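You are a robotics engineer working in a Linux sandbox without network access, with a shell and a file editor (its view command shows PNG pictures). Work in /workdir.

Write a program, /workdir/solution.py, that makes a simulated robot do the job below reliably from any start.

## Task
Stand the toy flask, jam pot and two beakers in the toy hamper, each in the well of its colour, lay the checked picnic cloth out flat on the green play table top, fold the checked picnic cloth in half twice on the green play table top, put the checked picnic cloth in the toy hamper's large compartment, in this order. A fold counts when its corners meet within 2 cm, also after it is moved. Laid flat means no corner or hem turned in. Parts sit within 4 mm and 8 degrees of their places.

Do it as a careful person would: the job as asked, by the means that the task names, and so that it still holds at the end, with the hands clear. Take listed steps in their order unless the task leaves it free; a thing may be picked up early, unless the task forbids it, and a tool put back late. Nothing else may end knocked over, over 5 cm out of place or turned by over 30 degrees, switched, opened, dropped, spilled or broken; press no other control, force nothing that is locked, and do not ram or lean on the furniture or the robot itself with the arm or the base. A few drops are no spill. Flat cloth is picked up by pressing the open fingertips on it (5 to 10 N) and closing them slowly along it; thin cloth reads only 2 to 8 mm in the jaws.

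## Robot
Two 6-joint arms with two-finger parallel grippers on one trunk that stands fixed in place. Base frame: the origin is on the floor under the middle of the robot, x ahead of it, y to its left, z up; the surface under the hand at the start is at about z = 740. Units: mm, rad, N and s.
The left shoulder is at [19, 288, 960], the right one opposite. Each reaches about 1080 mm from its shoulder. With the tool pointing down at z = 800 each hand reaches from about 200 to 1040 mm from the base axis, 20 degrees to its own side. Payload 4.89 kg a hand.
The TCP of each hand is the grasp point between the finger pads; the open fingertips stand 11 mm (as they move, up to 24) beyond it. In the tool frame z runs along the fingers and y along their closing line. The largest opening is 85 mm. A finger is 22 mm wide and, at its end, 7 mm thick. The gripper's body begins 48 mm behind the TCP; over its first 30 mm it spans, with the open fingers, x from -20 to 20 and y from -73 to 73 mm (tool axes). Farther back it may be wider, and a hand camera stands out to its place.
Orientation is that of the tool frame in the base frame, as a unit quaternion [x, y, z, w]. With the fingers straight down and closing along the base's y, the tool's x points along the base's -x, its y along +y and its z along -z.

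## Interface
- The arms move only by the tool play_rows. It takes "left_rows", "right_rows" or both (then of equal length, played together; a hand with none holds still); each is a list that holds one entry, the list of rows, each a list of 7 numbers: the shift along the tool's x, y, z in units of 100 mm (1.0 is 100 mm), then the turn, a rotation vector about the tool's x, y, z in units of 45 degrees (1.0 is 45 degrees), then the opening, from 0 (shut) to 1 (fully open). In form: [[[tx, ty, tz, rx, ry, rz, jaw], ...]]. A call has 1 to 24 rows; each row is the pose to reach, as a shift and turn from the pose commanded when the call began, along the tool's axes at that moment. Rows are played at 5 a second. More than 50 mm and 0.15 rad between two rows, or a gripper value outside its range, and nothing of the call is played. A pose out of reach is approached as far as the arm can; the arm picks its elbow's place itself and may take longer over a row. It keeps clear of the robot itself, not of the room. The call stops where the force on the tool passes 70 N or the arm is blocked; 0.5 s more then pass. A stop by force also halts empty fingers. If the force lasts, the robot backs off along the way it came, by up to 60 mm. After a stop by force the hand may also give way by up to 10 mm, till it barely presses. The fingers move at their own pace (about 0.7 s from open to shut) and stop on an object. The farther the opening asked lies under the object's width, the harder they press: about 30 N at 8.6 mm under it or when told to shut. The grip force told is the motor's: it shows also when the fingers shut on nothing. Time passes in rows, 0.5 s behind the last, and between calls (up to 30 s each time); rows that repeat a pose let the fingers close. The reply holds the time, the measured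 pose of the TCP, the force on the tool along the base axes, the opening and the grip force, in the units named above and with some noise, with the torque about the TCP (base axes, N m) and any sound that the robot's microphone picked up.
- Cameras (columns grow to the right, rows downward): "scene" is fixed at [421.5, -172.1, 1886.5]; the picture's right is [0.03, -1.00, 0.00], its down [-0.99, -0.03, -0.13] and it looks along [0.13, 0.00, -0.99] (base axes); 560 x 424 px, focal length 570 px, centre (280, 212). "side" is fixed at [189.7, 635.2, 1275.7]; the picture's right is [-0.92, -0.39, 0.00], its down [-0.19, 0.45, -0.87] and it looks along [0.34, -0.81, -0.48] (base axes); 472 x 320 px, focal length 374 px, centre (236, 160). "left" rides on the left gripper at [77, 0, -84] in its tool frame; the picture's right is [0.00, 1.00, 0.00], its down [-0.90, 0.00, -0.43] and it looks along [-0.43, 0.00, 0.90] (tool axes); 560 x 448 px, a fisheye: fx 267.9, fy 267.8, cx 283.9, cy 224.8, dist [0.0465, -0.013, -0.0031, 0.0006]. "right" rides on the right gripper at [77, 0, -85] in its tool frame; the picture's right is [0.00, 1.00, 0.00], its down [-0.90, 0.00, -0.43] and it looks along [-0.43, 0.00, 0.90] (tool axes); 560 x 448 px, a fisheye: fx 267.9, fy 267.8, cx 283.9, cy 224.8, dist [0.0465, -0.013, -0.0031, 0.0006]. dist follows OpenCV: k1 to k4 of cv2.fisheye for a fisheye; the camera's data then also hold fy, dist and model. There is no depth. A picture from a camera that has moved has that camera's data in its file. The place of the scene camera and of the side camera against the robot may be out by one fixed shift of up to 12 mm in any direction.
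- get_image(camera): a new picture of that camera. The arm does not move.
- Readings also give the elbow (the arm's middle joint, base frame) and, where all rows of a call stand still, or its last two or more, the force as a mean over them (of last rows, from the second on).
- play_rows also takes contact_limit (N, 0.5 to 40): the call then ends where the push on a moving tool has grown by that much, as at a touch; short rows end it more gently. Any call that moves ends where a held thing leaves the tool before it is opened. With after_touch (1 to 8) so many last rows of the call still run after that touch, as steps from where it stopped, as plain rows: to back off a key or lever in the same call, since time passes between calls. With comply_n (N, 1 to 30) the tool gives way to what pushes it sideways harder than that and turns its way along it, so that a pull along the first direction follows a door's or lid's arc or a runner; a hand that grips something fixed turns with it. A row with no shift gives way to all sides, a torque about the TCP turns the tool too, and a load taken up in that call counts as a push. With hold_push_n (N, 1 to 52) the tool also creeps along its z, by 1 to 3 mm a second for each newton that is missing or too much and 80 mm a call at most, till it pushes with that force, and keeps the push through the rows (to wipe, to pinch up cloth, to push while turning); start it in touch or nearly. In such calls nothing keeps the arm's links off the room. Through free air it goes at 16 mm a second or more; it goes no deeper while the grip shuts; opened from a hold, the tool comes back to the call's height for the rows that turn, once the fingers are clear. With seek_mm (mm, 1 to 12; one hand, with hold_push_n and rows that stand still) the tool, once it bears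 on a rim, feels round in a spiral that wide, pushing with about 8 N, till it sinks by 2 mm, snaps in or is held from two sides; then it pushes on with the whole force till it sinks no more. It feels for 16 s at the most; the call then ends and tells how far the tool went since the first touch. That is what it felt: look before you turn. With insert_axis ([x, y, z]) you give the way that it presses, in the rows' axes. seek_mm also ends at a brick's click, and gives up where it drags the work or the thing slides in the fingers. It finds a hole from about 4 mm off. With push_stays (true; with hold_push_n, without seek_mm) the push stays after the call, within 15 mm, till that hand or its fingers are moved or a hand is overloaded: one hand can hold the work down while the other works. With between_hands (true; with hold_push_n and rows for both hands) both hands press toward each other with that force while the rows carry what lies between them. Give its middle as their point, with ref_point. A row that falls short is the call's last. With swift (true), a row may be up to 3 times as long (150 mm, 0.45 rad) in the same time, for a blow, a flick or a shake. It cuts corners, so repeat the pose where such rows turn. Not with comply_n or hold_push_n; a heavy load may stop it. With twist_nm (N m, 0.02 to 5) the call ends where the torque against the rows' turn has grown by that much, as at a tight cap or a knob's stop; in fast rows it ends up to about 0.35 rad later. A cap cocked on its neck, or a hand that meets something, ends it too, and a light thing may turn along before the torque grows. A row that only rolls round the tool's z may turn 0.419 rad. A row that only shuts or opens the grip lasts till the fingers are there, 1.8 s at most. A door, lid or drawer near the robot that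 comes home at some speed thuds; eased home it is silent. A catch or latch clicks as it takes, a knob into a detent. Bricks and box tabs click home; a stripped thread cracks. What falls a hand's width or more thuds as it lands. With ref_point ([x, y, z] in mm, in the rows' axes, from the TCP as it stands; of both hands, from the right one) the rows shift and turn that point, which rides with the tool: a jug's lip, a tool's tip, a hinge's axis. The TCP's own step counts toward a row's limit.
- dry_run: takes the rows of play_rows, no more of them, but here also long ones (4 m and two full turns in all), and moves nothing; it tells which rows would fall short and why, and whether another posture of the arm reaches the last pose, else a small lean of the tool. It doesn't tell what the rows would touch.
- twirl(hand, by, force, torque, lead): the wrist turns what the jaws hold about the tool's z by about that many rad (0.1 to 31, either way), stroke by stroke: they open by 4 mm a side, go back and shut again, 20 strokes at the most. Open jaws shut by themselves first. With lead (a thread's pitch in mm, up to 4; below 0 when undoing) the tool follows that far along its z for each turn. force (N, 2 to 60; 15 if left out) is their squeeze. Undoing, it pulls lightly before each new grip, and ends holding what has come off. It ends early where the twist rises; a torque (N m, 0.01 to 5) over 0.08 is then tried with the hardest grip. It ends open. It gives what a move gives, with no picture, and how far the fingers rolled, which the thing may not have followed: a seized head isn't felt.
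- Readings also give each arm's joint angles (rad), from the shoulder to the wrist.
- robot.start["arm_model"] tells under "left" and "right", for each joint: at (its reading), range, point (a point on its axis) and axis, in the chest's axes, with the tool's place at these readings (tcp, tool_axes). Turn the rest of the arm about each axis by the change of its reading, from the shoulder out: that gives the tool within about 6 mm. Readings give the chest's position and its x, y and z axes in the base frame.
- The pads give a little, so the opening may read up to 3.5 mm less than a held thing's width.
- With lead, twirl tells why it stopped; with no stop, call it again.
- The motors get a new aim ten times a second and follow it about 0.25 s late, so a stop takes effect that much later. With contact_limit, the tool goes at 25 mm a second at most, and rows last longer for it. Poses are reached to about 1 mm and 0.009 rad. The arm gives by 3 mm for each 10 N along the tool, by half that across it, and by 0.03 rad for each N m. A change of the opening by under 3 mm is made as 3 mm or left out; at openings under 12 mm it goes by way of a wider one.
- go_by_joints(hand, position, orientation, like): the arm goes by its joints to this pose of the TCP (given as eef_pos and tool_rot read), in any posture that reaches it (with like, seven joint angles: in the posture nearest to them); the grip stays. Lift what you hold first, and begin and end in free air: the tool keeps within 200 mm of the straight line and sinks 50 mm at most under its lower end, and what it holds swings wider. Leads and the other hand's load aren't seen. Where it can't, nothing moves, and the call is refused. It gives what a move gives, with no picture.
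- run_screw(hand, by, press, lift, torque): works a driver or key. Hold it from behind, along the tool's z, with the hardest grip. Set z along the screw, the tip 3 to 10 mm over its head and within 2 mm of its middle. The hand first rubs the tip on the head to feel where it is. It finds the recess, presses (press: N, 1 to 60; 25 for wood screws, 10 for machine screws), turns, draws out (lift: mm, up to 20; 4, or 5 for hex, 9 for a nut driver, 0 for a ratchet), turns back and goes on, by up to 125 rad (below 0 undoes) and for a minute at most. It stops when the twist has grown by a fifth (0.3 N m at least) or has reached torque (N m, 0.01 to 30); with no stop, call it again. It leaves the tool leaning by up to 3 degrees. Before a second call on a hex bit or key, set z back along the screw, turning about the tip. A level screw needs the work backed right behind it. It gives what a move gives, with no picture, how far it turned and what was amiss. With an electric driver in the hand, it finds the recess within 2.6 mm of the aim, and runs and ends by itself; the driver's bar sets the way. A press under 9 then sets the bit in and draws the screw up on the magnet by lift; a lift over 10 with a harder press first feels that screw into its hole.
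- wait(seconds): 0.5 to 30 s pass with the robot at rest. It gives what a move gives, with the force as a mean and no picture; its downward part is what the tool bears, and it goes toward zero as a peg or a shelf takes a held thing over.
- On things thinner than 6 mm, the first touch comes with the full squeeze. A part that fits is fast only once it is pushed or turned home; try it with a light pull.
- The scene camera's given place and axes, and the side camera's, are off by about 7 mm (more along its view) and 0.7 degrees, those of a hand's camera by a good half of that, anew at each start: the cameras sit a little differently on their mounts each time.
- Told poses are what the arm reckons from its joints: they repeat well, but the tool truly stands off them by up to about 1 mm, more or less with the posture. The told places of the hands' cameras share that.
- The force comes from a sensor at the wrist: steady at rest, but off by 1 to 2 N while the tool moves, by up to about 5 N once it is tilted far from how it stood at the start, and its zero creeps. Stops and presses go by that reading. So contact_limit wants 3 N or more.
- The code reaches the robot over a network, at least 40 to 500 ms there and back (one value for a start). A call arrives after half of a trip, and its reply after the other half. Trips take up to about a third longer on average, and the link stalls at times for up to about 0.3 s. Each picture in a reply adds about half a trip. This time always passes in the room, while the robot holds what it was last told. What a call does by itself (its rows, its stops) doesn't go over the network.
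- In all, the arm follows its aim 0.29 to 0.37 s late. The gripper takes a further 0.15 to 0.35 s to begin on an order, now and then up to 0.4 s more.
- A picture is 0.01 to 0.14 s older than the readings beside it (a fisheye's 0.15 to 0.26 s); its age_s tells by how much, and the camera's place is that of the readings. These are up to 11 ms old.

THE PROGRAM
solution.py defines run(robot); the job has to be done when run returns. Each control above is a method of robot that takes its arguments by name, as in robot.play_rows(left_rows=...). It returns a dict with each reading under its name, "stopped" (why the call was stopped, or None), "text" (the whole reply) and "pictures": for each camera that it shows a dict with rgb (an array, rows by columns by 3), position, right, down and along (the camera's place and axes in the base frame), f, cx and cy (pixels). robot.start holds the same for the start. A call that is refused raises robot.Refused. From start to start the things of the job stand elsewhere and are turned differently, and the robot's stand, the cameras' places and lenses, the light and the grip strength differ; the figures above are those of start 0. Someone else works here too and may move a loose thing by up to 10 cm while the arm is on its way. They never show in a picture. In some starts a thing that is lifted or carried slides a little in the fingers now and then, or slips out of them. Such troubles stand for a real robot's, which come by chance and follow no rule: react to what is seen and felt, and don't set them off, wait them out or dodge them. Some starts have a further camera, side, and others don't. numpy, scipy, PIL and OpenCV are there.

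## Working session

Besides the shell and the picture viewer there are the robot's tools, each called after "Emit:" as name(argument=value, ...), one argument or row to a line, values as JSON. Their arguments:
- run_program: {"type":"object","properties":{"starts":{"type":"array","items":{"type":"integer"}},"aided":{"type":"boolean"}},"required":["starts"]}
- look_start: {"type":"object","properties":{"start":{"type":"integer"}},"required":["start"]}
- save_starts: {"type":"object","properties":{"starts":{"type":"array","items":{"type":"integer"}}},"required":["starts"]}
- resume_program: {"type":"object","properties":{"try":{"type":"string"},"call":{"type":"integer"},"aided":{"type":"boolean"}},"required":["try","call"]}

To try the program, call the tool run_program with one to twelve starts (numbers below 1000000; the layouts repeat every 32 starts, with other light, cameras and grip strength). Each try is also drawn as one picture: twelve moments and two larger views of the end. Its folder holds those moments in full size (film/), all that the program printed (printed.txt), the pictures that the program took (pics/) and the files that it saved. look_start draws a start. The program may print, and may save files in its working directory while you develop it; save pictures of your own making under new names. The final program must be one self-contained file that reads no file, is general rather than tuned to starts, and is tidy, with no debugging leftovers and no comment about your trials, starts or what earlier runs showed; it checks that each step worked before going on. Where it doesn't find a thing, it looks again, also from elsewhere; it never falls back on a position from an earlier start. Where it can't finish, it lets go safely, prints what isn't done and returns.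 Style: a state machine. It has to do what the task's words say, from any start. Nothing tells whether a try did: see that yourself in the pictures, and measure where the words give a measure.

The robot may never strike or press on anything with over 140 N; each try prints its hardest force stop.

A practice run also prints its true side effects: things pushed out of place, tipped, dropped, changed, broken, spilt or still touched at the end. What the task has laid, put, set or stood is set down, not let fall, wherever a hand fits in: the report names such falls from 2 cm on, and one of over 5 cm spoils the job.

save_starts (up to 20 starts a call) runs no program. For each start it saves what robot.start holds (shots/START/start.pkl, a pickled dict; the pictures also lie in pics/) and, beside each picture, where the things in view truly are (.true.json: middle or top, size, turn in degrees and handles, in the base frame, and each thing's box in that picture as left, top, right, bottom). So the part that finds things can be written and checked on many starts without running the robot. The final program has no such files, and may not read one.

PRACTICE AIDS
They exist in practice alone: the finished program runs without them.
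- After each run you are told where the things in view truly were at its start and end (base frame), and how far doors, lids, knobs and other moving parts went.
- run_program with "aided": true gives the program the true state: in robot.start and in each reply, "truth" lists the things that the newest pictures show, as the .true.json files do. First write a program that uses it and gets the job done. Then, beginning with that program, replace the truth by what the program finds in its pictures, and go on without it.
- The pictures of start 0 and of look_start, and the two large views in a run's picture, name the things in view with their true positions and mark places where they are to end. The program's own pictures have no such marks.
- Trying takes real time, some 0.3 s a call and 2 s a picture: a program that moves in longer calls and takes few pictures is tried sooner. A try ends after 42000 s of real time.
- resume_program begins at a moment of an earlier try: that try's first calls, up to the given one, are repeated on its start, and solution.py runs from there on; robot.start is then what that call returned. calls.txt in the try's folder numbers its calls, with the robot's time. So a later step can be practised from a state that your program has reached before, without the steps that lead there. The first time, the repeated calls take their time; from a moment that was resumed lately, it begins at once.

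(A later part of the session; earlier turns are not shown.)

View /workdir/dev/m.png

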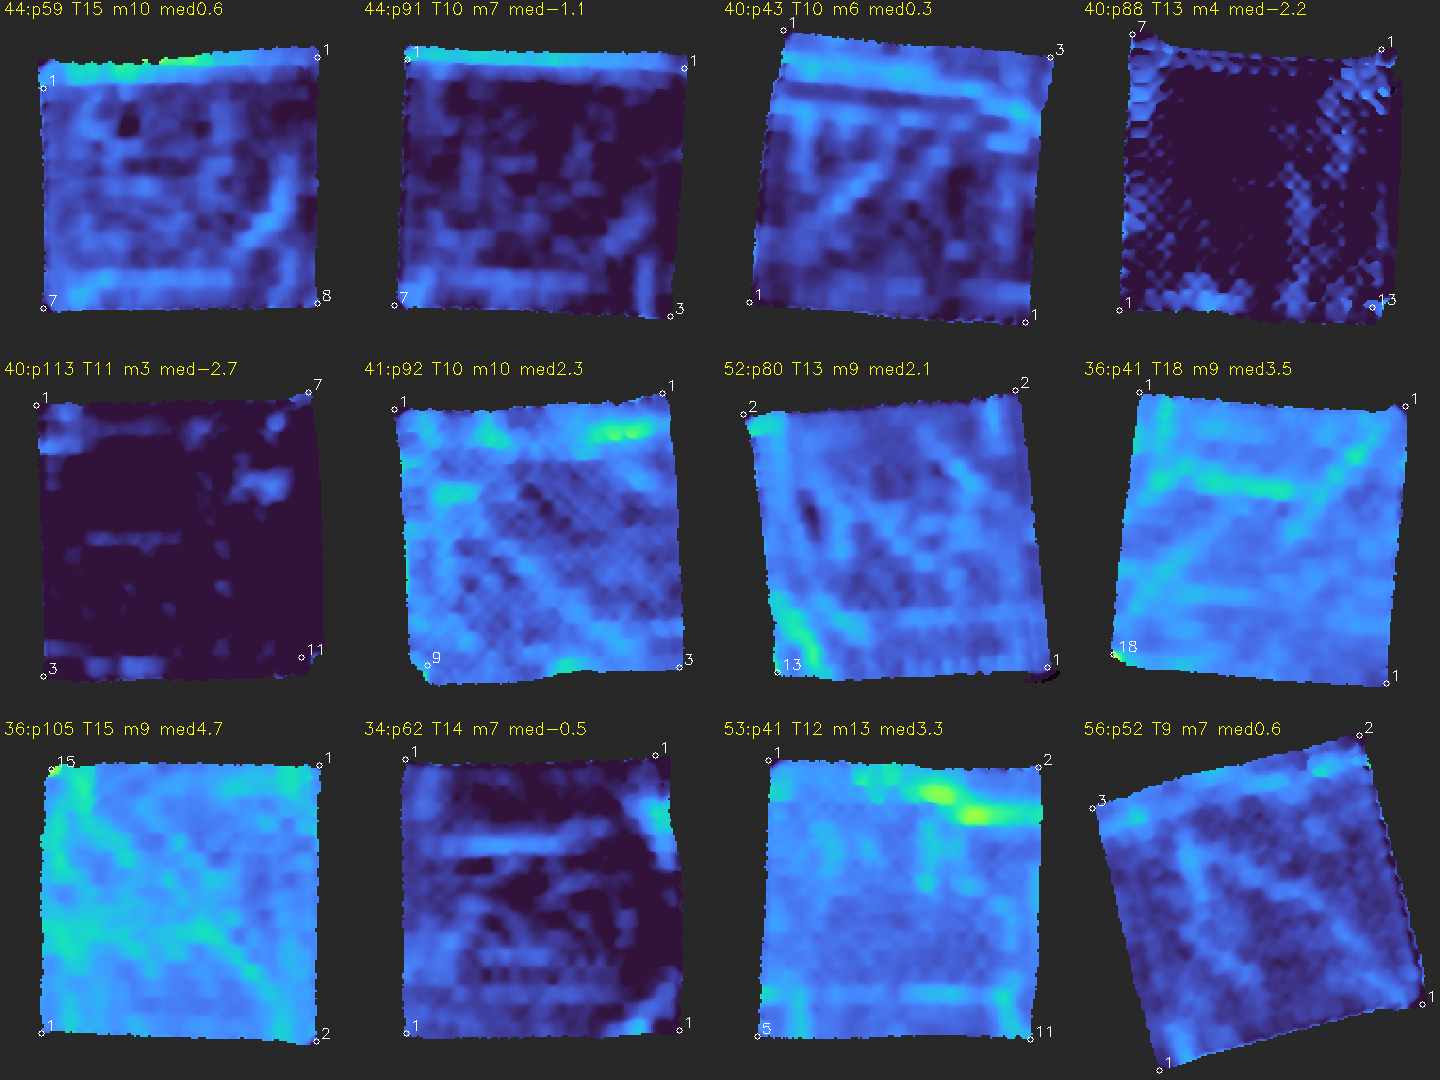

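```bash
cd /workdir/dev; wc -l p*.py hook.py lim.py; cat b.sh; cat lim.py; cat hook.py
```

```text
   307 p1_base.py
   134 p2_vision.py
   177 p3_toys.py
   181 p4_cloth.py
   422 p5_plan.py
   820 p6_job.py
    11 pp.py
    48 hook.py
    13 lim.py
  2113 total
cd /workdir/dev; cat p1_base.py p2_vision.py p3_toys.py p4_cloth.py p5_plan.py p6_job.py $1 hook.py > ../solution.py; python3 -m py_compile ../solution.py

def _see(self, plain=Job.see_cloth):
    state = plain(self)
    if state in (State.LAY_FLAT, State.SMOOTH) and Spy.t > (1100 if state is State.LAY_FLAT else 1150) or Spy.t > 1450: return State.DONE
    return state
Job.see_cloth = _see
def _folded(self, cloth, folds, plain=Job.is_folded):
    ok, c = plain(self, cloth, folds), TC()
    if folds == 2 and c is not None:
        spread = norm(c[:, None] - c).max(); print("SPREAD %.0f" % spread, ok)
        return ok and spread < 20
    return ok
Job.is_folded = _folded


import time, builtins, traceback, pickle
np.set_printoptions(precision=1, suppress=True, linewidth=250, legacy="1.25")
class Spy:
    n = 0; t = 0; truth = {}; t0 = time.time(); shots = []
    def __init__(s, robot):
        s.r = robot; s.start = robot.start; s.Refused = robot.Refused; s.see(robot.start)
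    def see(s, rep):
        Spy.t = rep.get("time_s", Spy.t)
        b = [t for t in rep.get("truth", []) if t["name"] == "toy beaker"]
        for t in rep.get("truth", []): Spy.truth[t["name"]] = t
        if b: Spy.truth["beakers"] = b
    def __getattr__(s, name):
        def call(**kw):
            rep = getattr(s.r, name)(**kw); Spy.n += 1; s.see(rep)
            extra = [l[:110] for l in rep["text"].split("\n") if l and not l.startswith(("left_", "right_", "time_s", "chest", "left joints", "right joints", "stops so far", "hardest press")) and "as was asked" not in l]
            if extra and name != "get_image": print("  !", rep.get("left_width"), rep.get("right_width"), extra)
            if name == "get_image":
                Spy.shots.append(dict(n=Spy.n, cam=kw["camera"], truth=rep.get("truth")))
            return rep
        return call
def print(*a):
    with open("log.txt", "a") as f: builtins.print(f"[{Spy.n} p{len(Spy.shots)-1} {Spy.t:.0f}s]", *a, file=f)
def TC():
    t = Spy.truth.get("checked picnic cloth")
    return np.array(t["own_corners"]) if t else None
def TS():
    t = Spy.truth.get("checked picnic cloth")
    return " ".join("%d,%d,%d" % (c[0], c[1], c[2] - 740) for c in t["own_corners"]) + f" open {t['lies_open']} top {t['top_z']-740:.0f}" if t else ""
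def TID(p):
    c = TC()
    if c is None: return "?"
    d = norm(c[:, :2] - p); return int(d.argmin()) if d.min() < 20 else "-"
def SNAP(job, tag):
    if Spy.truth:
        job.arms.look("side" if "side" in job.arms.robot.start.get("pictures", {}) else "scene"); print(" ", tag, TS())
def PICS(job, tag):
    if Spy.truth:
        for h in HANDS: job.arms.look(h)
    print(" ", tag, [job.arms.width(h) for h in HANDS], TS())
run_plain = run
def run(robot):
    try: run_plain(Spy(robot))
    except Exception: print("CRASH", traceback.format_exc()[-900:]); builtins.print("CRASH")
    print("real", int(time.time() - Spy.t0))
    pickle.dump(dict(shots=Spy.shots, keep=KEEP), open("shots.pkl", "wb"))
KEEP = {}
```

```bash
cd /workdir/dev; cat p6*.py
```

```text
# ---------------------------------------------------------------------------------------- the job

class State(Enum):
    SURVEY = "find the table and the hamper"
    STAND_TOYS = "stand the toys in their wells"
    SEE_CLOTH = "see how the cloth lies"
    LAY_FLAT = "lay the cloth out flat"
    SMOOTH = "smooth the cloth"
    FOLD_ONCE = "fold the cloth in half"
    SLIDE = "slide the folded cloth to the table's edge"
    FOLD_TWICE = "fold the cloth in half again"
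    PACK = "put the cloth in the hamper"
    CHECK = "make sure that the hamper is packed"
    DONE = "done"


class HeldToy(namedtuple("HeldToy", "toy foot axis")):
    """A toy in the right hand: its foot and its axis in the tool's axes, from the tip."""

    @classmethod
    def of(cls, sighting, pose):
        return cls(sighting.toy, (sighting.level(0) - pose.tip) @ pose.rot, sighting.axis @ pose.rot)

    def seen_from(self, pose):
        axis = pose.rot @ self.axis
        return Sighting(self.toy, pose.tip + pose.rot @ self.foot + axis * self.toy.height / 2, axis)

    def standing(self, foot, yaw, tilt=0.0):
        """The hand's pose, or poses, that hold the toy with its foot there, upright or tilted."""
        lean = np.arctan2(-self.axis[0], -self.axis[2])
        pose = Pose(foot, yaw, (lean - np.sign(lean) * tilt) * heading(yaw), 2 * self.toy.radius - 5)
        return pose.shifted(-pose.rot @ self.foot)

    def lying(self, spot, top_bearing):
        """The hand's pose, or poses, that lay the toy on its side at the spot."""
        return self.standing(spot + self.toy.radius * UP, wrap(top_bearing + np.pi * (self.axis[0] > 0)), np.pi / 2)


class Job:
    """The state machine: each state's method looks, acts once and returns the next state."""

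    MOST_VISITS = {State.SURVEY: 5, State.STAND_TOYS: 24, State.SEE_CLOTH: 150, State.LAY_FLAT: 30, State.SMOOTH: 40,
                   State.SLIDE: 30}
    MOST_TROUBLES_IN_A_ROW = 5
    TOY_CARRY_Z = TABLE_Z + 63

    def __init__(self, robot):
        self.arms = Arms(robot)
        self.first_views = [View(picture, np.zeros(6)) for name, picture in robot.start["pictures"].items() if name != "side"]
        self.room = self.cloth = self.cloth_place = None
        self.toy_taken_at = None
        self.lead = np.pi
        self.tried, self.shares, self.smoothed = [], [], []
        self.folds_begun, self.cloth_steps_done = 0, 0
        self.overrun, self.lengths = -1.0, None
        self.visits = Counter()

    def work(self):
        state, troubles = State.SURVEY, Counter()
        while state is not State.DONE:
            self.visits[state] += 1
            if self.visits[state] > self.MOST_VISITS.get(state, 10) or troubles[state] >= self.MOST_TROUBLES_IN_A_ROW:
                break
            if state is not State.SEE_CLOTH: print("==", state.name)  #DBG
            try:
                troubles[state], state = 0, getattr(self, state.name.lower())()
            except Trouble as trouble:
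                print(f"While trying to {state.value}: {trouble}")
                self.let_go()
                if state not in (State.SURVEY, State.STAND_TOYS):
                    troubles[state] += 1
                    state = State.SEE_CLOTH
        self.let_go()

    def steps_left(self):
        toys_stand = self.room and len(self.room.stood) == len(TOYS)
        cloth_steps = [State.LAY_FLAT, State.FOLD_ONCE, State.FOLD_TWICE, State.PACK]
        return [State.STAND_TOYS] * (not toys_stand) + cloth_steps[self.cloth_steps_done:]

    # ------------------------------------------------------------------------------------ moving about

    def travel(self, goals, height=TRAVEL_Z):
        stations = self.room.way(self.arms.poses(), goals, height)
        if stations is None:
            raise Trouble("there is no free way for the hands")
        self.arms.move(*stations)

    def look_at(self, point, *viewpoint):
        self.travel({LEFT: PARKED[LEFT], RIGHT: self.room.viewpoint(point, *viewpoint)})
        return self.arms.look()

    def lift(self, hands, height, opening):
        """Opens the hands, so that neither finger sinks, and draws them back along their fingers."""
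        poses = {hand: pose.but(opening=opening).shifted(max(opening - pose.opening, 0) / 2 * abs(pose.rot[2, 1]) * UP)
                 for hand, pose in self.arms.poses(hands).items()}
        with suppress(Trouble):
            self.arms.move(poses, {}, {hand: pose.shifted(-height * pose.rot[:, 2]) for hand, pose in poses.items()}, step=20)

    def let_go(self):
        """Puts down whatever the hands hold and takes them out of the way."""
        for step in (self.put_toy_back, self.put_cloth_down, self.open_hands, lambda: self.travel(PARKED)):
            try:
                if self.room:
                    step()
            except Trouble as trouble:
                print(f"While letting go: {trouble}")

    def open_hands(self):
        shut = [hand for hand in HANDS if self.arms.asked[hand] < 40]
        if shut:
            self.lift(shut, 20, 44.0)

    # ------------------------------------------------------------------------------------ the room

    def survey(self):
        """Finds the table and the hamper, and from the wells how the right camera sits on its mount."""
        views, self.first_views = self.first_views or [self.arms.look(name) for name in ("scene", *HANDS)], None
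        table = find_table(views)
        hampers = [(view, find_hamper(view, table)) for view in views] if table else []
        hampers = [(norm(view.position - at(found.origin, TABLE_Z)), found) for view, found in hampers if found]
        if not hampers:
            self.arms.move({hand: pose.shifted((-25, 25, 25)) for hand, pose in self.arms.poses().items()})
            raise Trouble("the table and the hamper are not in sight")
        self.room = room = Room(table, min(hampers, key=lambda entry: entry[0])[1])
        sights = []
        for spot, distance, yaw in (((WELL_ROW_X, 0), 215, -0.4), ((WELL_ROW_X, 0), 215, 1.9), ((0, -60), 340, 1.57)):
            view = self.look_at(at(room.hamper.world(spot), WELL_RIM_Z), distance + 15 * (self.visits[State.SURVEY] - 1), yaw)
            room.hamper = find_hamper(view, table) or room.hamper
            sights.append((view, room.hamper))
        self.arms.mount_error, room.hamper = calibrate(sights, room.hamper)
        overview = self.look_at(at(table.world((-40, -100)), TABLE_Z), 440)
        closer = find_table([overview, *(view for view, _ in sights)])
        room.table = closer if closer and norm(closer.origin - table.origin) < 50 else table
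        KEEP.update(cal=self.arms.mount_error, hamper=tuple(room.hamper))  #DBG
        return State.STAND_TOYS

    def follow_hamper(self, view):
        """Takes over the hamper's place from its wells, else from its outline; tells whether it was moved far."""
        room = self.room
        wells = {toy: find_well(view, toy, room.hamper) for toy in TOYS if toy not in room.stood}
        if all(found is None for found in wells.values()):
            wells = {toy: self.seat_of(toy, view) for toy in room.stood}
        shifts = [found[:2] - room.hamper.world(toy.well) for toy, found in wells.items() if found is not None]
        print("hamper", np.round(shifts, 1).tolist())  #DBG
        if shifts:
            shift = np.median(shifts, axis=0)
            room.hamper = Frame(room.hamper.origin + shift * ramp(norm(shift), 0.0, 2.0), room.hamper.yaw)
            return False
        seen = find_hamper(view, room.table)
        if seen is None:
            raise Trouble("the hamper is not in sight")
        print("hamper outline", seen.origin - room.hamper.origin, np.degrees(seen.yaw - room.hamper.yaw).round(1))  #DBG
        moved = norm(seen.origin - room.hamper.origin) + 100 * abs(seen.yaw - room.hamper.yaw) > 8
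        if moved:
            room.hamper = seen
        return moved

    # ------------------------------------------------------------------------------------ the toys

    def stand_toys(self):
        waiting = [toy for toy in TOYS if toy not in self.room.stood]
        if not waiting:
            return State.SEE_CLOTH
        toy = min(waiting, key=lambda toy: self.visits[toy] // 4)
        self.visits[toy] += 1
        if toy not in self.room.loose:
            self.search_toy(toy)
        elif self.room.loose[toy].upright:
            self.put_in_well(self.room.loose.pop(toy))
        else:
            self.stand_up(self.room.loose.pop(toy))
        return State.STAND_TOYS

    def search_toy(self, wanted):
        """Looks from one place after another till the toy is seen, noting the other toys on the way."""
        room = self.room
        room.loose = {}
        for spot, yaw, aslant in (((20, -180), 1.57, 0.42), ((0, 0), 0.1, 0.1), ((40, -180), 0.0, 0.42), ((190, -40), 0.0, 0.3),
                                  ((-40, -420), 0.0, 0.3), ((180, -420), 0.0, 0.3), ((0, 0), 1.57, 0.42)):
            view = self.look_at(at(room.hamper.world(spot), WELL_RIM_Z), 330, yaw, aslant)
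            if aslant < 0.2:
                self.follow_hamper(view)
                room.stood += [toy for toy in TOYS if toy not in room.stood and self.is_in_well(toy, view)]
            found = [find_toy(view, toy, room.table, room.hamper) for toy in TOYS if toy not in (*room.stood, *room.loose)]
            room.loose.update({sighting.toy: sighting for sighting in found if sighting})
            if wanted in (*room.stood, *room.loose):
                return
        raise Trouble(f"the {wanted.name} is not in sight")

    def seat_of(self, toy, view):
        """The toy's middle, if the view shows it standing in its well; else None."""
        expected = self.room.in_well(toy)
        seen = expected.fitted(view, LEVEL_AXES)
        print("in well", toy.name, norm(seen.middle - expected.middle).round(1), round(seen.likeness(view, view.colour(toy.colour)), 2))  #DBG
        if norm(seen.middle - expected.middle) < 5 and seen.likeness(view, view.colour(toy.colour)) > 0.6:
            return seen.middle
        return None

    def is_in_well(self, toy, view):
        return self.seat_of(toy, view) is not None

    def toy_grip(self, sighting, purposes):
        """The best pose to take the toy in, and a function that gives the pose to put it down in once it is held.

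        Each purpose gives a choice of such poses for a held toy; the first that can be served is taken.
        """
        room, toy = self.room, sighting.toy
        away = bearing(sighting.middle - ARM_BASE[RIGHT])
        turns = np.arange(-2.4, 2.5, 0.2) if sighting.upright else wrap(bearing(sighting.axis) - away + np.array([0, np.pi]))
        yaw, lean = (grid.ravel() for grid in np.meshgrid(away + turns, np.arange(-1.1, 1.11, 0.1)))
        grips = Pose(sighting.level(toy.grip_at), yaw, lean[:, None] * heading(yaw), 2 * toy.radius + 18)
        grips = grips.shifted((10 if sighting.upright else 6) * grips.rot[..., 2])
        slack = np.minimum(room.slack(RIGHT, grips), room.slack(RIGHT, grips.shifted(70 * UP)))
        ideal = np.zeros(2) if sighting.upright else -np.pi / 4 * sighting.axis[:2]
        costs = 2 * norm(grips.lean - ideal) + 0.1 * np.abs(yaw - np.pi / 2) - ramp(slack, 0, 15)
        for places, index in product(purposes, sorted(np.flatnonzero(slack > 0), key=costs.__getitem__)[:80]):
            ends = places(HeldToy.of(sighting, grips[index]))
            free = np.minimum(room.slack(RIGHT, ends.shifted(4 * UP)), room.slack(RIGHT, ends.shifted(60 * UP))) > 0
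            if free.any():
                return grips[index], lambda held: places(held)[tuple(np.argwhere(free)[0])]
        raise Trouble(f"the {toy.name} can't be reached")

    def take_toy(self, sighting, *purposes):
        """Takes the toy, looking again from above it and once more before the jaws shut."""
        arms, toy = self.arms, sighting.toy
        for _ in range(3):
            grip, place = self.toy_grip(sighting, purposes)
            self.travel({RIGHT: grip.shifted(UP * (toy.height - toy.grip_at + 35))})
            seen, sighting = sighting, find_toy(arms.look(), toy, self.room.table, self.room.hamper)
            if sighting is None or sighting.upright != seen.upright:
                raise Trouble(f"the {toy.name} is not where it was")
            if norm(sighting.level(0) - seen.level(0)) < 5:
                break
        grip = grip.shifted(sighting.middle - seen.middle)
        touched = arms.move({RIGHT: grip.but(tip=at(grip.tip, arms.pose(RIGHT).tip[2] - 10))}, {RIGHT: grip}, contact_limit=6)
        view = arms.look()
        seen = sighting.fitted(view, LEVEL_AXES)
        print("take", toy.name, "lean %.1f" % norm(grip.lean), seen.middle - sighting.middle, round(seen.likeness(view, view.colour(toy.colour)), 2))  #DBG
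        if touched or norm(seen.middle - sighting.middle) > 4 or seen.likeness(view, view.colour(toy.colour)) < 0.5:
            raise Trouble(f"the {toy.name} is not between the jaws")
        self.toy_taken_at = grip.but(opening=2 * toy.radius - 5)
        arms.move({RIGHT: self.toy_taken_at}, hold=2)
        if abs(arms.width(RIGHT) - 2 * toy.radius) > 3.8:
            raise Trouble(f"the jaws did not shut on the {toy.name}")
        return HeldToy.of(seen.fitted(arms.look(), LEVEL_AXES), arms.pose(RIGHT)), place

    def after_sliding(self, held, view):
        """The held toy as it now sits in the jaws."""
        pose = self.arms.pose(RIGHT)
        seen = held.seen_from(pose).fitted(view, np.eye(3), pose.rot[:, 1])
        if seen.likeness(view, view.colour(held.toy.colour)) < 0.4:
            raise Trouble(f"the {held.toy.name} has shifted in the jaws")
        now = HeldToy.of(seen, pose)
        print("slid", now.foot - held.foot, (now.axis - held.axis)[0] * 57 // 1)  #DBG
        return now if norm((now.foot - held.foot) / (2.0, 2.0, 3.0)) > 1 else held

    def put_in_well(self, sighting):
        arms, room, toy = self.arms, self.room, sighting.toy
        turns = np.array([1.57, 1.3, 1.85, -1.57])
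        held, place = self.take_toy(sighting, lambda held: held.standing(room.in_well(toy).level(0), room.hamper.yaw + turns))
        above = (self.TOY_CARRY_Z - HAMPER_FLOOR_Z) * UP
        for reach in (1.3, 2.6, 2.0):
            for _ in range(3):
                beside = place(held).shifted(above + at(48 * heading(room.hamper.yaw), 0))
                self.travel({RIGHT: room.reaching(RIGHT, beside)}, beside.tip[2])
                view = arms.look()
                if not self.follow_hamper(view):
                    break
            held = self.after_sliding(held, view)
            if self.feel_for_well(place(held), above, reach):
                break
        else:
            raise Trouble(f"the {toy.name} does not go into its well")
        self.release_toy()
        if self.is_in_well(toy, arms.look()):
            room.stood.append(toy)

    def feel_for_well(self, seated, above, reach):
        """Lowers the toy gently, on the spot and then that far round it, till it sinks past the well's rim."""
< truncated lines 282-567 >
...m_hold(span, 0.0, surer_side, combed)._replace(lead=plan.goal.yaw)
        plan = room.plan_on_table([grips], start, hold)
        if plan is None:
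            raise Trouble("there is no room to lay the cloth")
        self.carry(plan.carry, 30)
        return plan

    def flaws(self):
        """The sides of a spread cloth that are yet to be drawn taut, each as its two ends and a shift for the whole.

        Ridges shorten a side. A hem at the table's edge is drawn in by the opposite side.
        """
        cloth, table = self.cloth, self.room.table
        if cloth.share < 0.78 or cloth.unevenness > 32:
            return []
        ends = np.stack([cloth.tips, np.roll(cloth.tips, -1, axis=0)], axis=1)
        lengths = np.clip(norm(ends[:, 1] - ends[:, 0]), cloth.sides - 4, cloth.sides)
        flaws = [(ends[side], np.zeros(2)) for side in np.argsort(lengths) if lengths[side] < CLOTH_SIDE - 9]
        if table.local(cloth.outline)[:, 0].min() < 4 - TABLE_HALF[0]:
            flaws.insert(0, (ends[table.local(ends.mean(axis=1))[:, 0].argmax()], 30 * heading(table.yaw)))
        return [flaw for flaw in flaws if sum(norm(flaw[0].mean(axis=0) - place) < 80 for place in self.smoothed) < 2]

    def flattening_step(self):
        if self.flaws():
            return State.SMOOTH
        self.cloth_steps_done = int(self.is_flat(self.cloth))
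        return State.FOLD_ONCE if self.cloth_steps_done else State.LAY_FLAT

    def smooth(self):
        """Presses a fingertip on each end of a side, or else of a line farther in, and draws the two apart."""
        (one, other), shift = self.flaws()[0]
        cloth, middle, along = self.cloth, (one + other) / 2, unit(other - one)
        self.smoothed.append(middle)
        for inset in (16, 40, 70, 100):
            line = middle + inset * unit(cloth.centre - middle) + np.arange(-170, 171)[:, None] * along
            line = line[[cloth.depth(point) > 0 for point in line]]
            stroke = max(CLOTH_SIDE + 8 - len(line), 8) / 2 * along
            if found := self.strokes(line[[9, -10]], (shift - stroke, shift + stroke)):
                poses, apart = found
                self.reach_cloth(poses)
                self.arms.move(*[poses] * 6, apart, step=3, hold=1, hold_push_n=5)
                print("pulled", [TID(p) for p in (one, other)], int(norm(other - one)), inset, int(norm(shift)), [(round(self.arms.pose(h).tip[2] - 740, 1), round(float(norm(poses[h].lean)), 1)) for h in HANDS])  #DBG
                self.lift(HANDS, 40, 0.0)
                return State.SEE_CLOTH
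        return self.flattening_step()

    def strokes(self, spots, shifts):
        """Poses of the shut fingertips on two spots of the cloth and their poses after these shifts, or None."""
        room, line = self.room, bearing(spots[1] - spots[0])
        sites = [[Site(at(spot, TABLE_Z + 8), line + skew, 0.2 * abs(skew)) for skew in (0, -0.8, 0.8, 1.57)] for spot in spots]
        ways = [grips for hands in permutations(HANDS) for grips in room.grips(dict(zip(hands, sites)), 0.0)]
        for poses in map(poses_of, sorted(ways, key=lambda grips: sum(grip.cost for grip in grips.values()))):
            ends = {hand: room.reaching(hand, poses[hand].shifted(at(shift, 0))) for hand, shift in zip(poses, shifts)}
            if room.is_clear(poses, [ends]) and room.way(self.arms.poses(), poses, TRAVEL_Z):
                return poses, ends
        return None

    # ------------------------------------------------------------------------------------ folding and packing

    def fold_once(self):
        """Lifts the cloth by a ridge along one of its middle lines, so that its halves hang together, and lays it."""
        plans = []
        for left, right in zip(self.cloth.middles, np.roll(self.cloth.middles, 2, axis=0)):
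            start, inward = Frame((left + right) / 2, bearing(left_of(right - left))), 15 * unit(right - left)
            sites = [[Site(at(spot, TABLE_Z + 8), start.yaw, 0.0)] for spot in (left + inward, right - inward)]
            ways = [way for order in permutations(sites) for way in self.room.grips(dict(zip(HANDS, order)), FOLD_PINCH)]
            plans.append(self.room.plan_on_table(ways, start, FOLD_HOLD))
        plan = min(filter(None, plans), key=lambda plan: plan.cost, default=None)
        if plan is None:
            return State.LAY_FLAT
        print("plan cost %.1f swing %.1f lead %d" % (plan.cost, plan.swing, np.degrees(plan.goal.yaw)), plan.goal.origin, "end leans", [round(float(norm(p.lean)), 1) for p in plan.lay[-1].values()])  #DBG
        self.pinch(plan.grips, 8, upright=True)
        self.carry(plan.carry[:1], 22)
        self.carry(plan.carry[1:], 22)
        self.folds_begun, self.lead, self.cloth_place = 1, plan.goal.yaw, plan.goal.world((-CLOTH_SIDE / 4, 0))
        self.arms.move(*plan.lay, step=21)
        self.lift(HANDS, 35, 30.0)
        return State.SEE_CLOTH

    def is_folded(self, cloth, folds):
        """Layers that lie askew on each other make the outline larger than its share of the cloth's sides."""
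        parts = np.roll([1.0, 0.5, 1.0, 0.5], cloth.sides.argmax()) if folds == 1 else 0.5
        excess = cloth.sides / parts - CLOTH_SIDE
        overhangs = self.room.table.beyond(TABLE_HALF, cloth.box).max() > 0
        return (cloth.unevenness < (24 if overhangs else 14) and excess.max() < (24 if folds == 1 else 34)
                and excess.min() > (-90 if overhangs else -28 if folds == 1 else -46))

    def cloth_frame(self):
        """The frame in the middle of the folded cloth, with x away from an end that has corners, and its half size."""
        box = self.cloth.box
        halves = side_middles(box) - box.mean(axis=0)
        if self.cloth_steps_done == 2:
            ahead = np.argmax(norm(halves) + 0.1 * halves @ heading(self.room.table.yaw))
        else:
            ahead = np.argmin(halves @ heading(self.lead))
        return Frame(box.mean(axis=0), bearing(halves[ahead])), norm(halves[[ahead, ahead - 1]])

    def next_route(self, strip):
        """The cost and the stations of the next step for cloth that lies so, and how far it is drawn in on the way."""
        room = self.room
        if self.cloth_steps_done == 3:
            place = Frame(room.table.local(room.compartment.origin), room.hamper.yaw - room.table.yaw)
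            return *room.stations(strip.packing(place)), 0
        for drawn in (0, 50, 95):
            cost, route = room.stations(strip.folding(drawn))
            if cost < 1.5:
                break
        return cost + drawn / 250, route, drawn

    def strip(self):
        """The folded cloth in the table's frame. An overhanging end doesn't show well, so it goes by the earlier lengths."""
        seen = Strip.of(self.room.table.local(self.cloth.box))
        if self.lengths is None or seen.overhang.max() < -3:
            return seen
        return seen._replace(near=seen.far + unit(seen.near - seen.far) * self.lengths[:, None])

    def is_lined_up(self):
        """The cloth lies square to the near edge with its end close by, at a place that suits the next step."""
        strip = self.strip()
        short = (OVERHANG - strip.overhang.mean(), 0)
        print("edge", self.room.table.world((-250, 0)), "overhang", strip.overhang, self.lengths)  #DBG
        return (abs(self.cloth_frame()[0].yaw - self.room.table.yaw) < 0.12 and short[0] < 50
                and strip.overhang.max() < (-3 if self.lengths is None else OVERHANG + 4.5)
                and self.next_route(strip._replace(near=strip.near - short, far=strip.far - short))[0] < 2)

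    def slide(self):
        """Lines the folded cloth up with the near edge; once it is, pushes its end out as far as it bears itself."""
        room, strip = self.room, self.strip()
        start, half = self.cloth_frame()
        if self.is_lined_up():
            self.lengths = norm(strip.far - strip.near)
            start = start._replace(yaw=room.table.yaw + bearing(left_of(strip.near[1] - strip.near[0])))
            places = [room.table.local(start.origin) - (OVERHANG - self.overrun - strip.overhang.mean(), 0)]
        else:
            if self.lengths is not None:
                self.overrun = float(np.clip(strip.overhang.mean() - OVERHANG, 0, 3))
            self.lengths = None
            corners = (half + (0, 4)) * list(product((-1, 1), repeat=2)) + (half[0] - OVERHANG - TABLE_HALF[0], 0)
            costs = {y: self.next_route(Strip.of(corners + (0, y)))[0] for y in (0, -20, 15, 30, -40, -70, -110, -150)}
            places = [(half[0] + 12 - TABLE_HALF[0], y) for y in sorted(costs, key=lambda y: costs[y] + abs(y) / 300)
                      if costs[y] < 2]
        stations, place = self.sliding_plan(start, half[0] - 50 if self.cloth_steps_done == 2 else 0, places)
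        print("slide", np.array(place), start.origin - room.table.world(place), round(float(start.yaw), 2), [" ".join("%d" % round(10 * norm(s[h].lean)) for s in stations) for h in stations[0]])  #DBG
        self.reach_cloth({hand: pose.shifted(2 * UP) for hand, pose in stations[0].items()})
        self.arms.move(*[stations[0]] * 5, *stations, step=14 if self.lengths is None else 7, hold=1, hold_push_n=7)
        self.lead, self.cloth_place = room.table.yaw + np.pi, room.table.world((half[0] - TABLE_HALF[0], place[1]))
        self.lift(stations[0], 30, 65.0)
        return State.SEE_CLOTH

    def sliding_plan(self, start, spread, places):
        """The stations of the best slide to one of the places, and that place; with no spread one hand does it."""
        room, plans = self.room, []
        for place, beside in product(places, (0, 35) if spread else (0,)):
            spots, goal = list({(-spread, beside), (spread, beside)}), Frame(room.table.world(place), room.table.yaw)
            for yaw in (start.yaw, start.yaw - 2 * np.pi * np.sign(start.yaw) / len(spots)):
                plans += [(*way, place) for way in room.slides(spots, start._replace(yaw=yaw), goal)]
            if any(cost < 1.5 for cost, *_ in plans):
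                break
        if not plans:
            raise Trouble("the cloth is out of the hands' reach")
        return min(plans, key=lambda plan: plan[0])[1:]

    def scoop(self, route):
        """Takes the overhanging end by its side edges, close to the table; on a miss the hands go back the way they came."""
        arms, ahead = self.arms, at(heading(self.room.table.yaw), 0)
        above, beside = (shifted(station, dict.fromkeys(HANDS, -6 * ahead)) for station in route.enter[:2])
        self.reach_cloth(above)
        if arms.move(beside, step=6, contact_limit=5):
            arms.move(above, step=8)
            raise Trouble("a finger has come down on the table's edge")
        shifts = {hand: self.feel_edge(hand, route.enter[1][hand], ahead) for hand in HANDS}
        beside, under, *shut = (shifted(station, shifts) for station in (*route.enter[1:], *route.shut))
        arms.move(beside, under, step=6)
        PICS(self, "under")  #DBG
        self.lengths = None
        arms.move(*shut, hold=2)
        PICS(self, "shut")  #DBG
        if min(map(arms.width, HANDS)) < 1.4:
            with suppress(Trouble):
                arms.move(*shut[::-1], under)
            arms.move(under, beside, above, step=8)
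            raise Trouble("the jaws have missed a layer of the cloth")

    def feel_edge(self, hand, pose, ahead):
        """The shift that puts the hand's lower finger as close to the table's edge as the pose means it to be."""
        gap = GRIP_OFF_EDGE - FINGER_HALF_WIDTH
        touched = self.arms.move({hand: pose.shifted((gap + 7) * ahead)}, step=1.2, hold=1, contact_limit=4)
        reached = (self.arms.pose(hand).tip - pose.tip) @ ahead
        print("felt", hand, touched, "x %.1f off %.1f" % (self.arms.pose(hand).tip[0] + 11, reached - gap), self.arms.readings[hand + "_contact_force"])  #DBG
        shift = np.clip(reached - gap - 1, -6, 5) * touched * ahead
        self.arms.move({hand: pose.shifted(shift)})
        return shift

    def set_down(self, land, leave):
        self.carry(land, 15)
        PICS(self, "down")  #DBG
        with suppress(Trouble):
            self.arms.move(leave[0], hold=2)
        self.arms.move(leave[1], {}, {}, *leave[2:], step=8)

    def fold_twice(self):
        """Turns the near end over onto the far one, looking halfway where the far corners have slid to."""
        table, strip = self.room.table, self.strip()
        _, route, drawn = self.next_route(strip)
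        self.scoop(route)
        self.carry(route.lift, 15)
        expected = -drawn * heading(table.yaw)
        shifts = dict(zip(HANDS, at(self.cloth.slid(self.arms.look(), table.world(strip.far), expected) - expected, 0)))
        print("up", drawn, TS())  #DBG
        self.folds_begun, self.lead = 2, table.yaw
        self.cloth_place = table.world(strip.far.mean(axis=0) - (drawn + CLOTH_SIDE / 4, 0))
        self.set_down(*([shifted(station, shifts) for station in part] for part in (route.land, route.leave)))
        return State.SEE_CLOTH

    def pack(self):
        """Lifts the cloth by the end where its corners meet, which keeps them together, and lays it in the hamper."""
        self.see_hamper()
        cost, route, _ = self.next_route(self.strip())
        if np.isinf(cost):
            raise Trouble("there is no free way into the hamper")
        self.scoop(route)
        self.carry(route.lift[:1] * 3 + route.lift[1:-1], 16)
        self.carry(route.lift[-1:] * 2, 22)
        self.cloth_place = self.room.compartment.origin
        self.set_down(route.land, route.leave)
        return State.CHECK

    def see_hamper(self):
        for _ in range(3):
            view = self.look_at(at(self.room.hamper.origin, HAMPER_FLOOR_Z), 300)
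            if not self.follow_hamper(view):
                break
        return view

    def check(self):
        room, view = self.room, self.see_hamper()
        room.stood = [toy for toy in TOYS if room.in_well(toy).likeness(view, view.colour(toy.colour)) > 0.35]
        cloth = Cloth(view, room.table, room.hamper, HAMPER_FLOOR_Z + 6)
        print("END", TS(), [round(room.in_well(toy).likeness(view, view.colour(toy.colour)), 2) for toy in TOYS], *(("share %.2f" % cloth.share, cloth.sides.round(), "unev %.1f" % cloth.unevenness, room.compartment.local(cloth.centre)) if cloth.seen else ()))  #DBG
        self.look_beside(); print("beside")  #DBG
        if len(room.stood) < len(TOYS):
            return State.STAND_TOYS
        if cloth.seen and self.is_folded(cloth, 2) and room.compartment.beyond(COMPARTMENT_HALF, cloth.outline).max() < 8:
            self.cloth_steps_done = 4
            return State.DONE
        self.folds_begun = 0
        return State.SEE_CLOTH


def run(robot):
    job = Job(robot)
    job.work()
    if job.steps_left():
        print("Not done: " + "; ".join(step.value for step in job.steps_left()) + ".")
```

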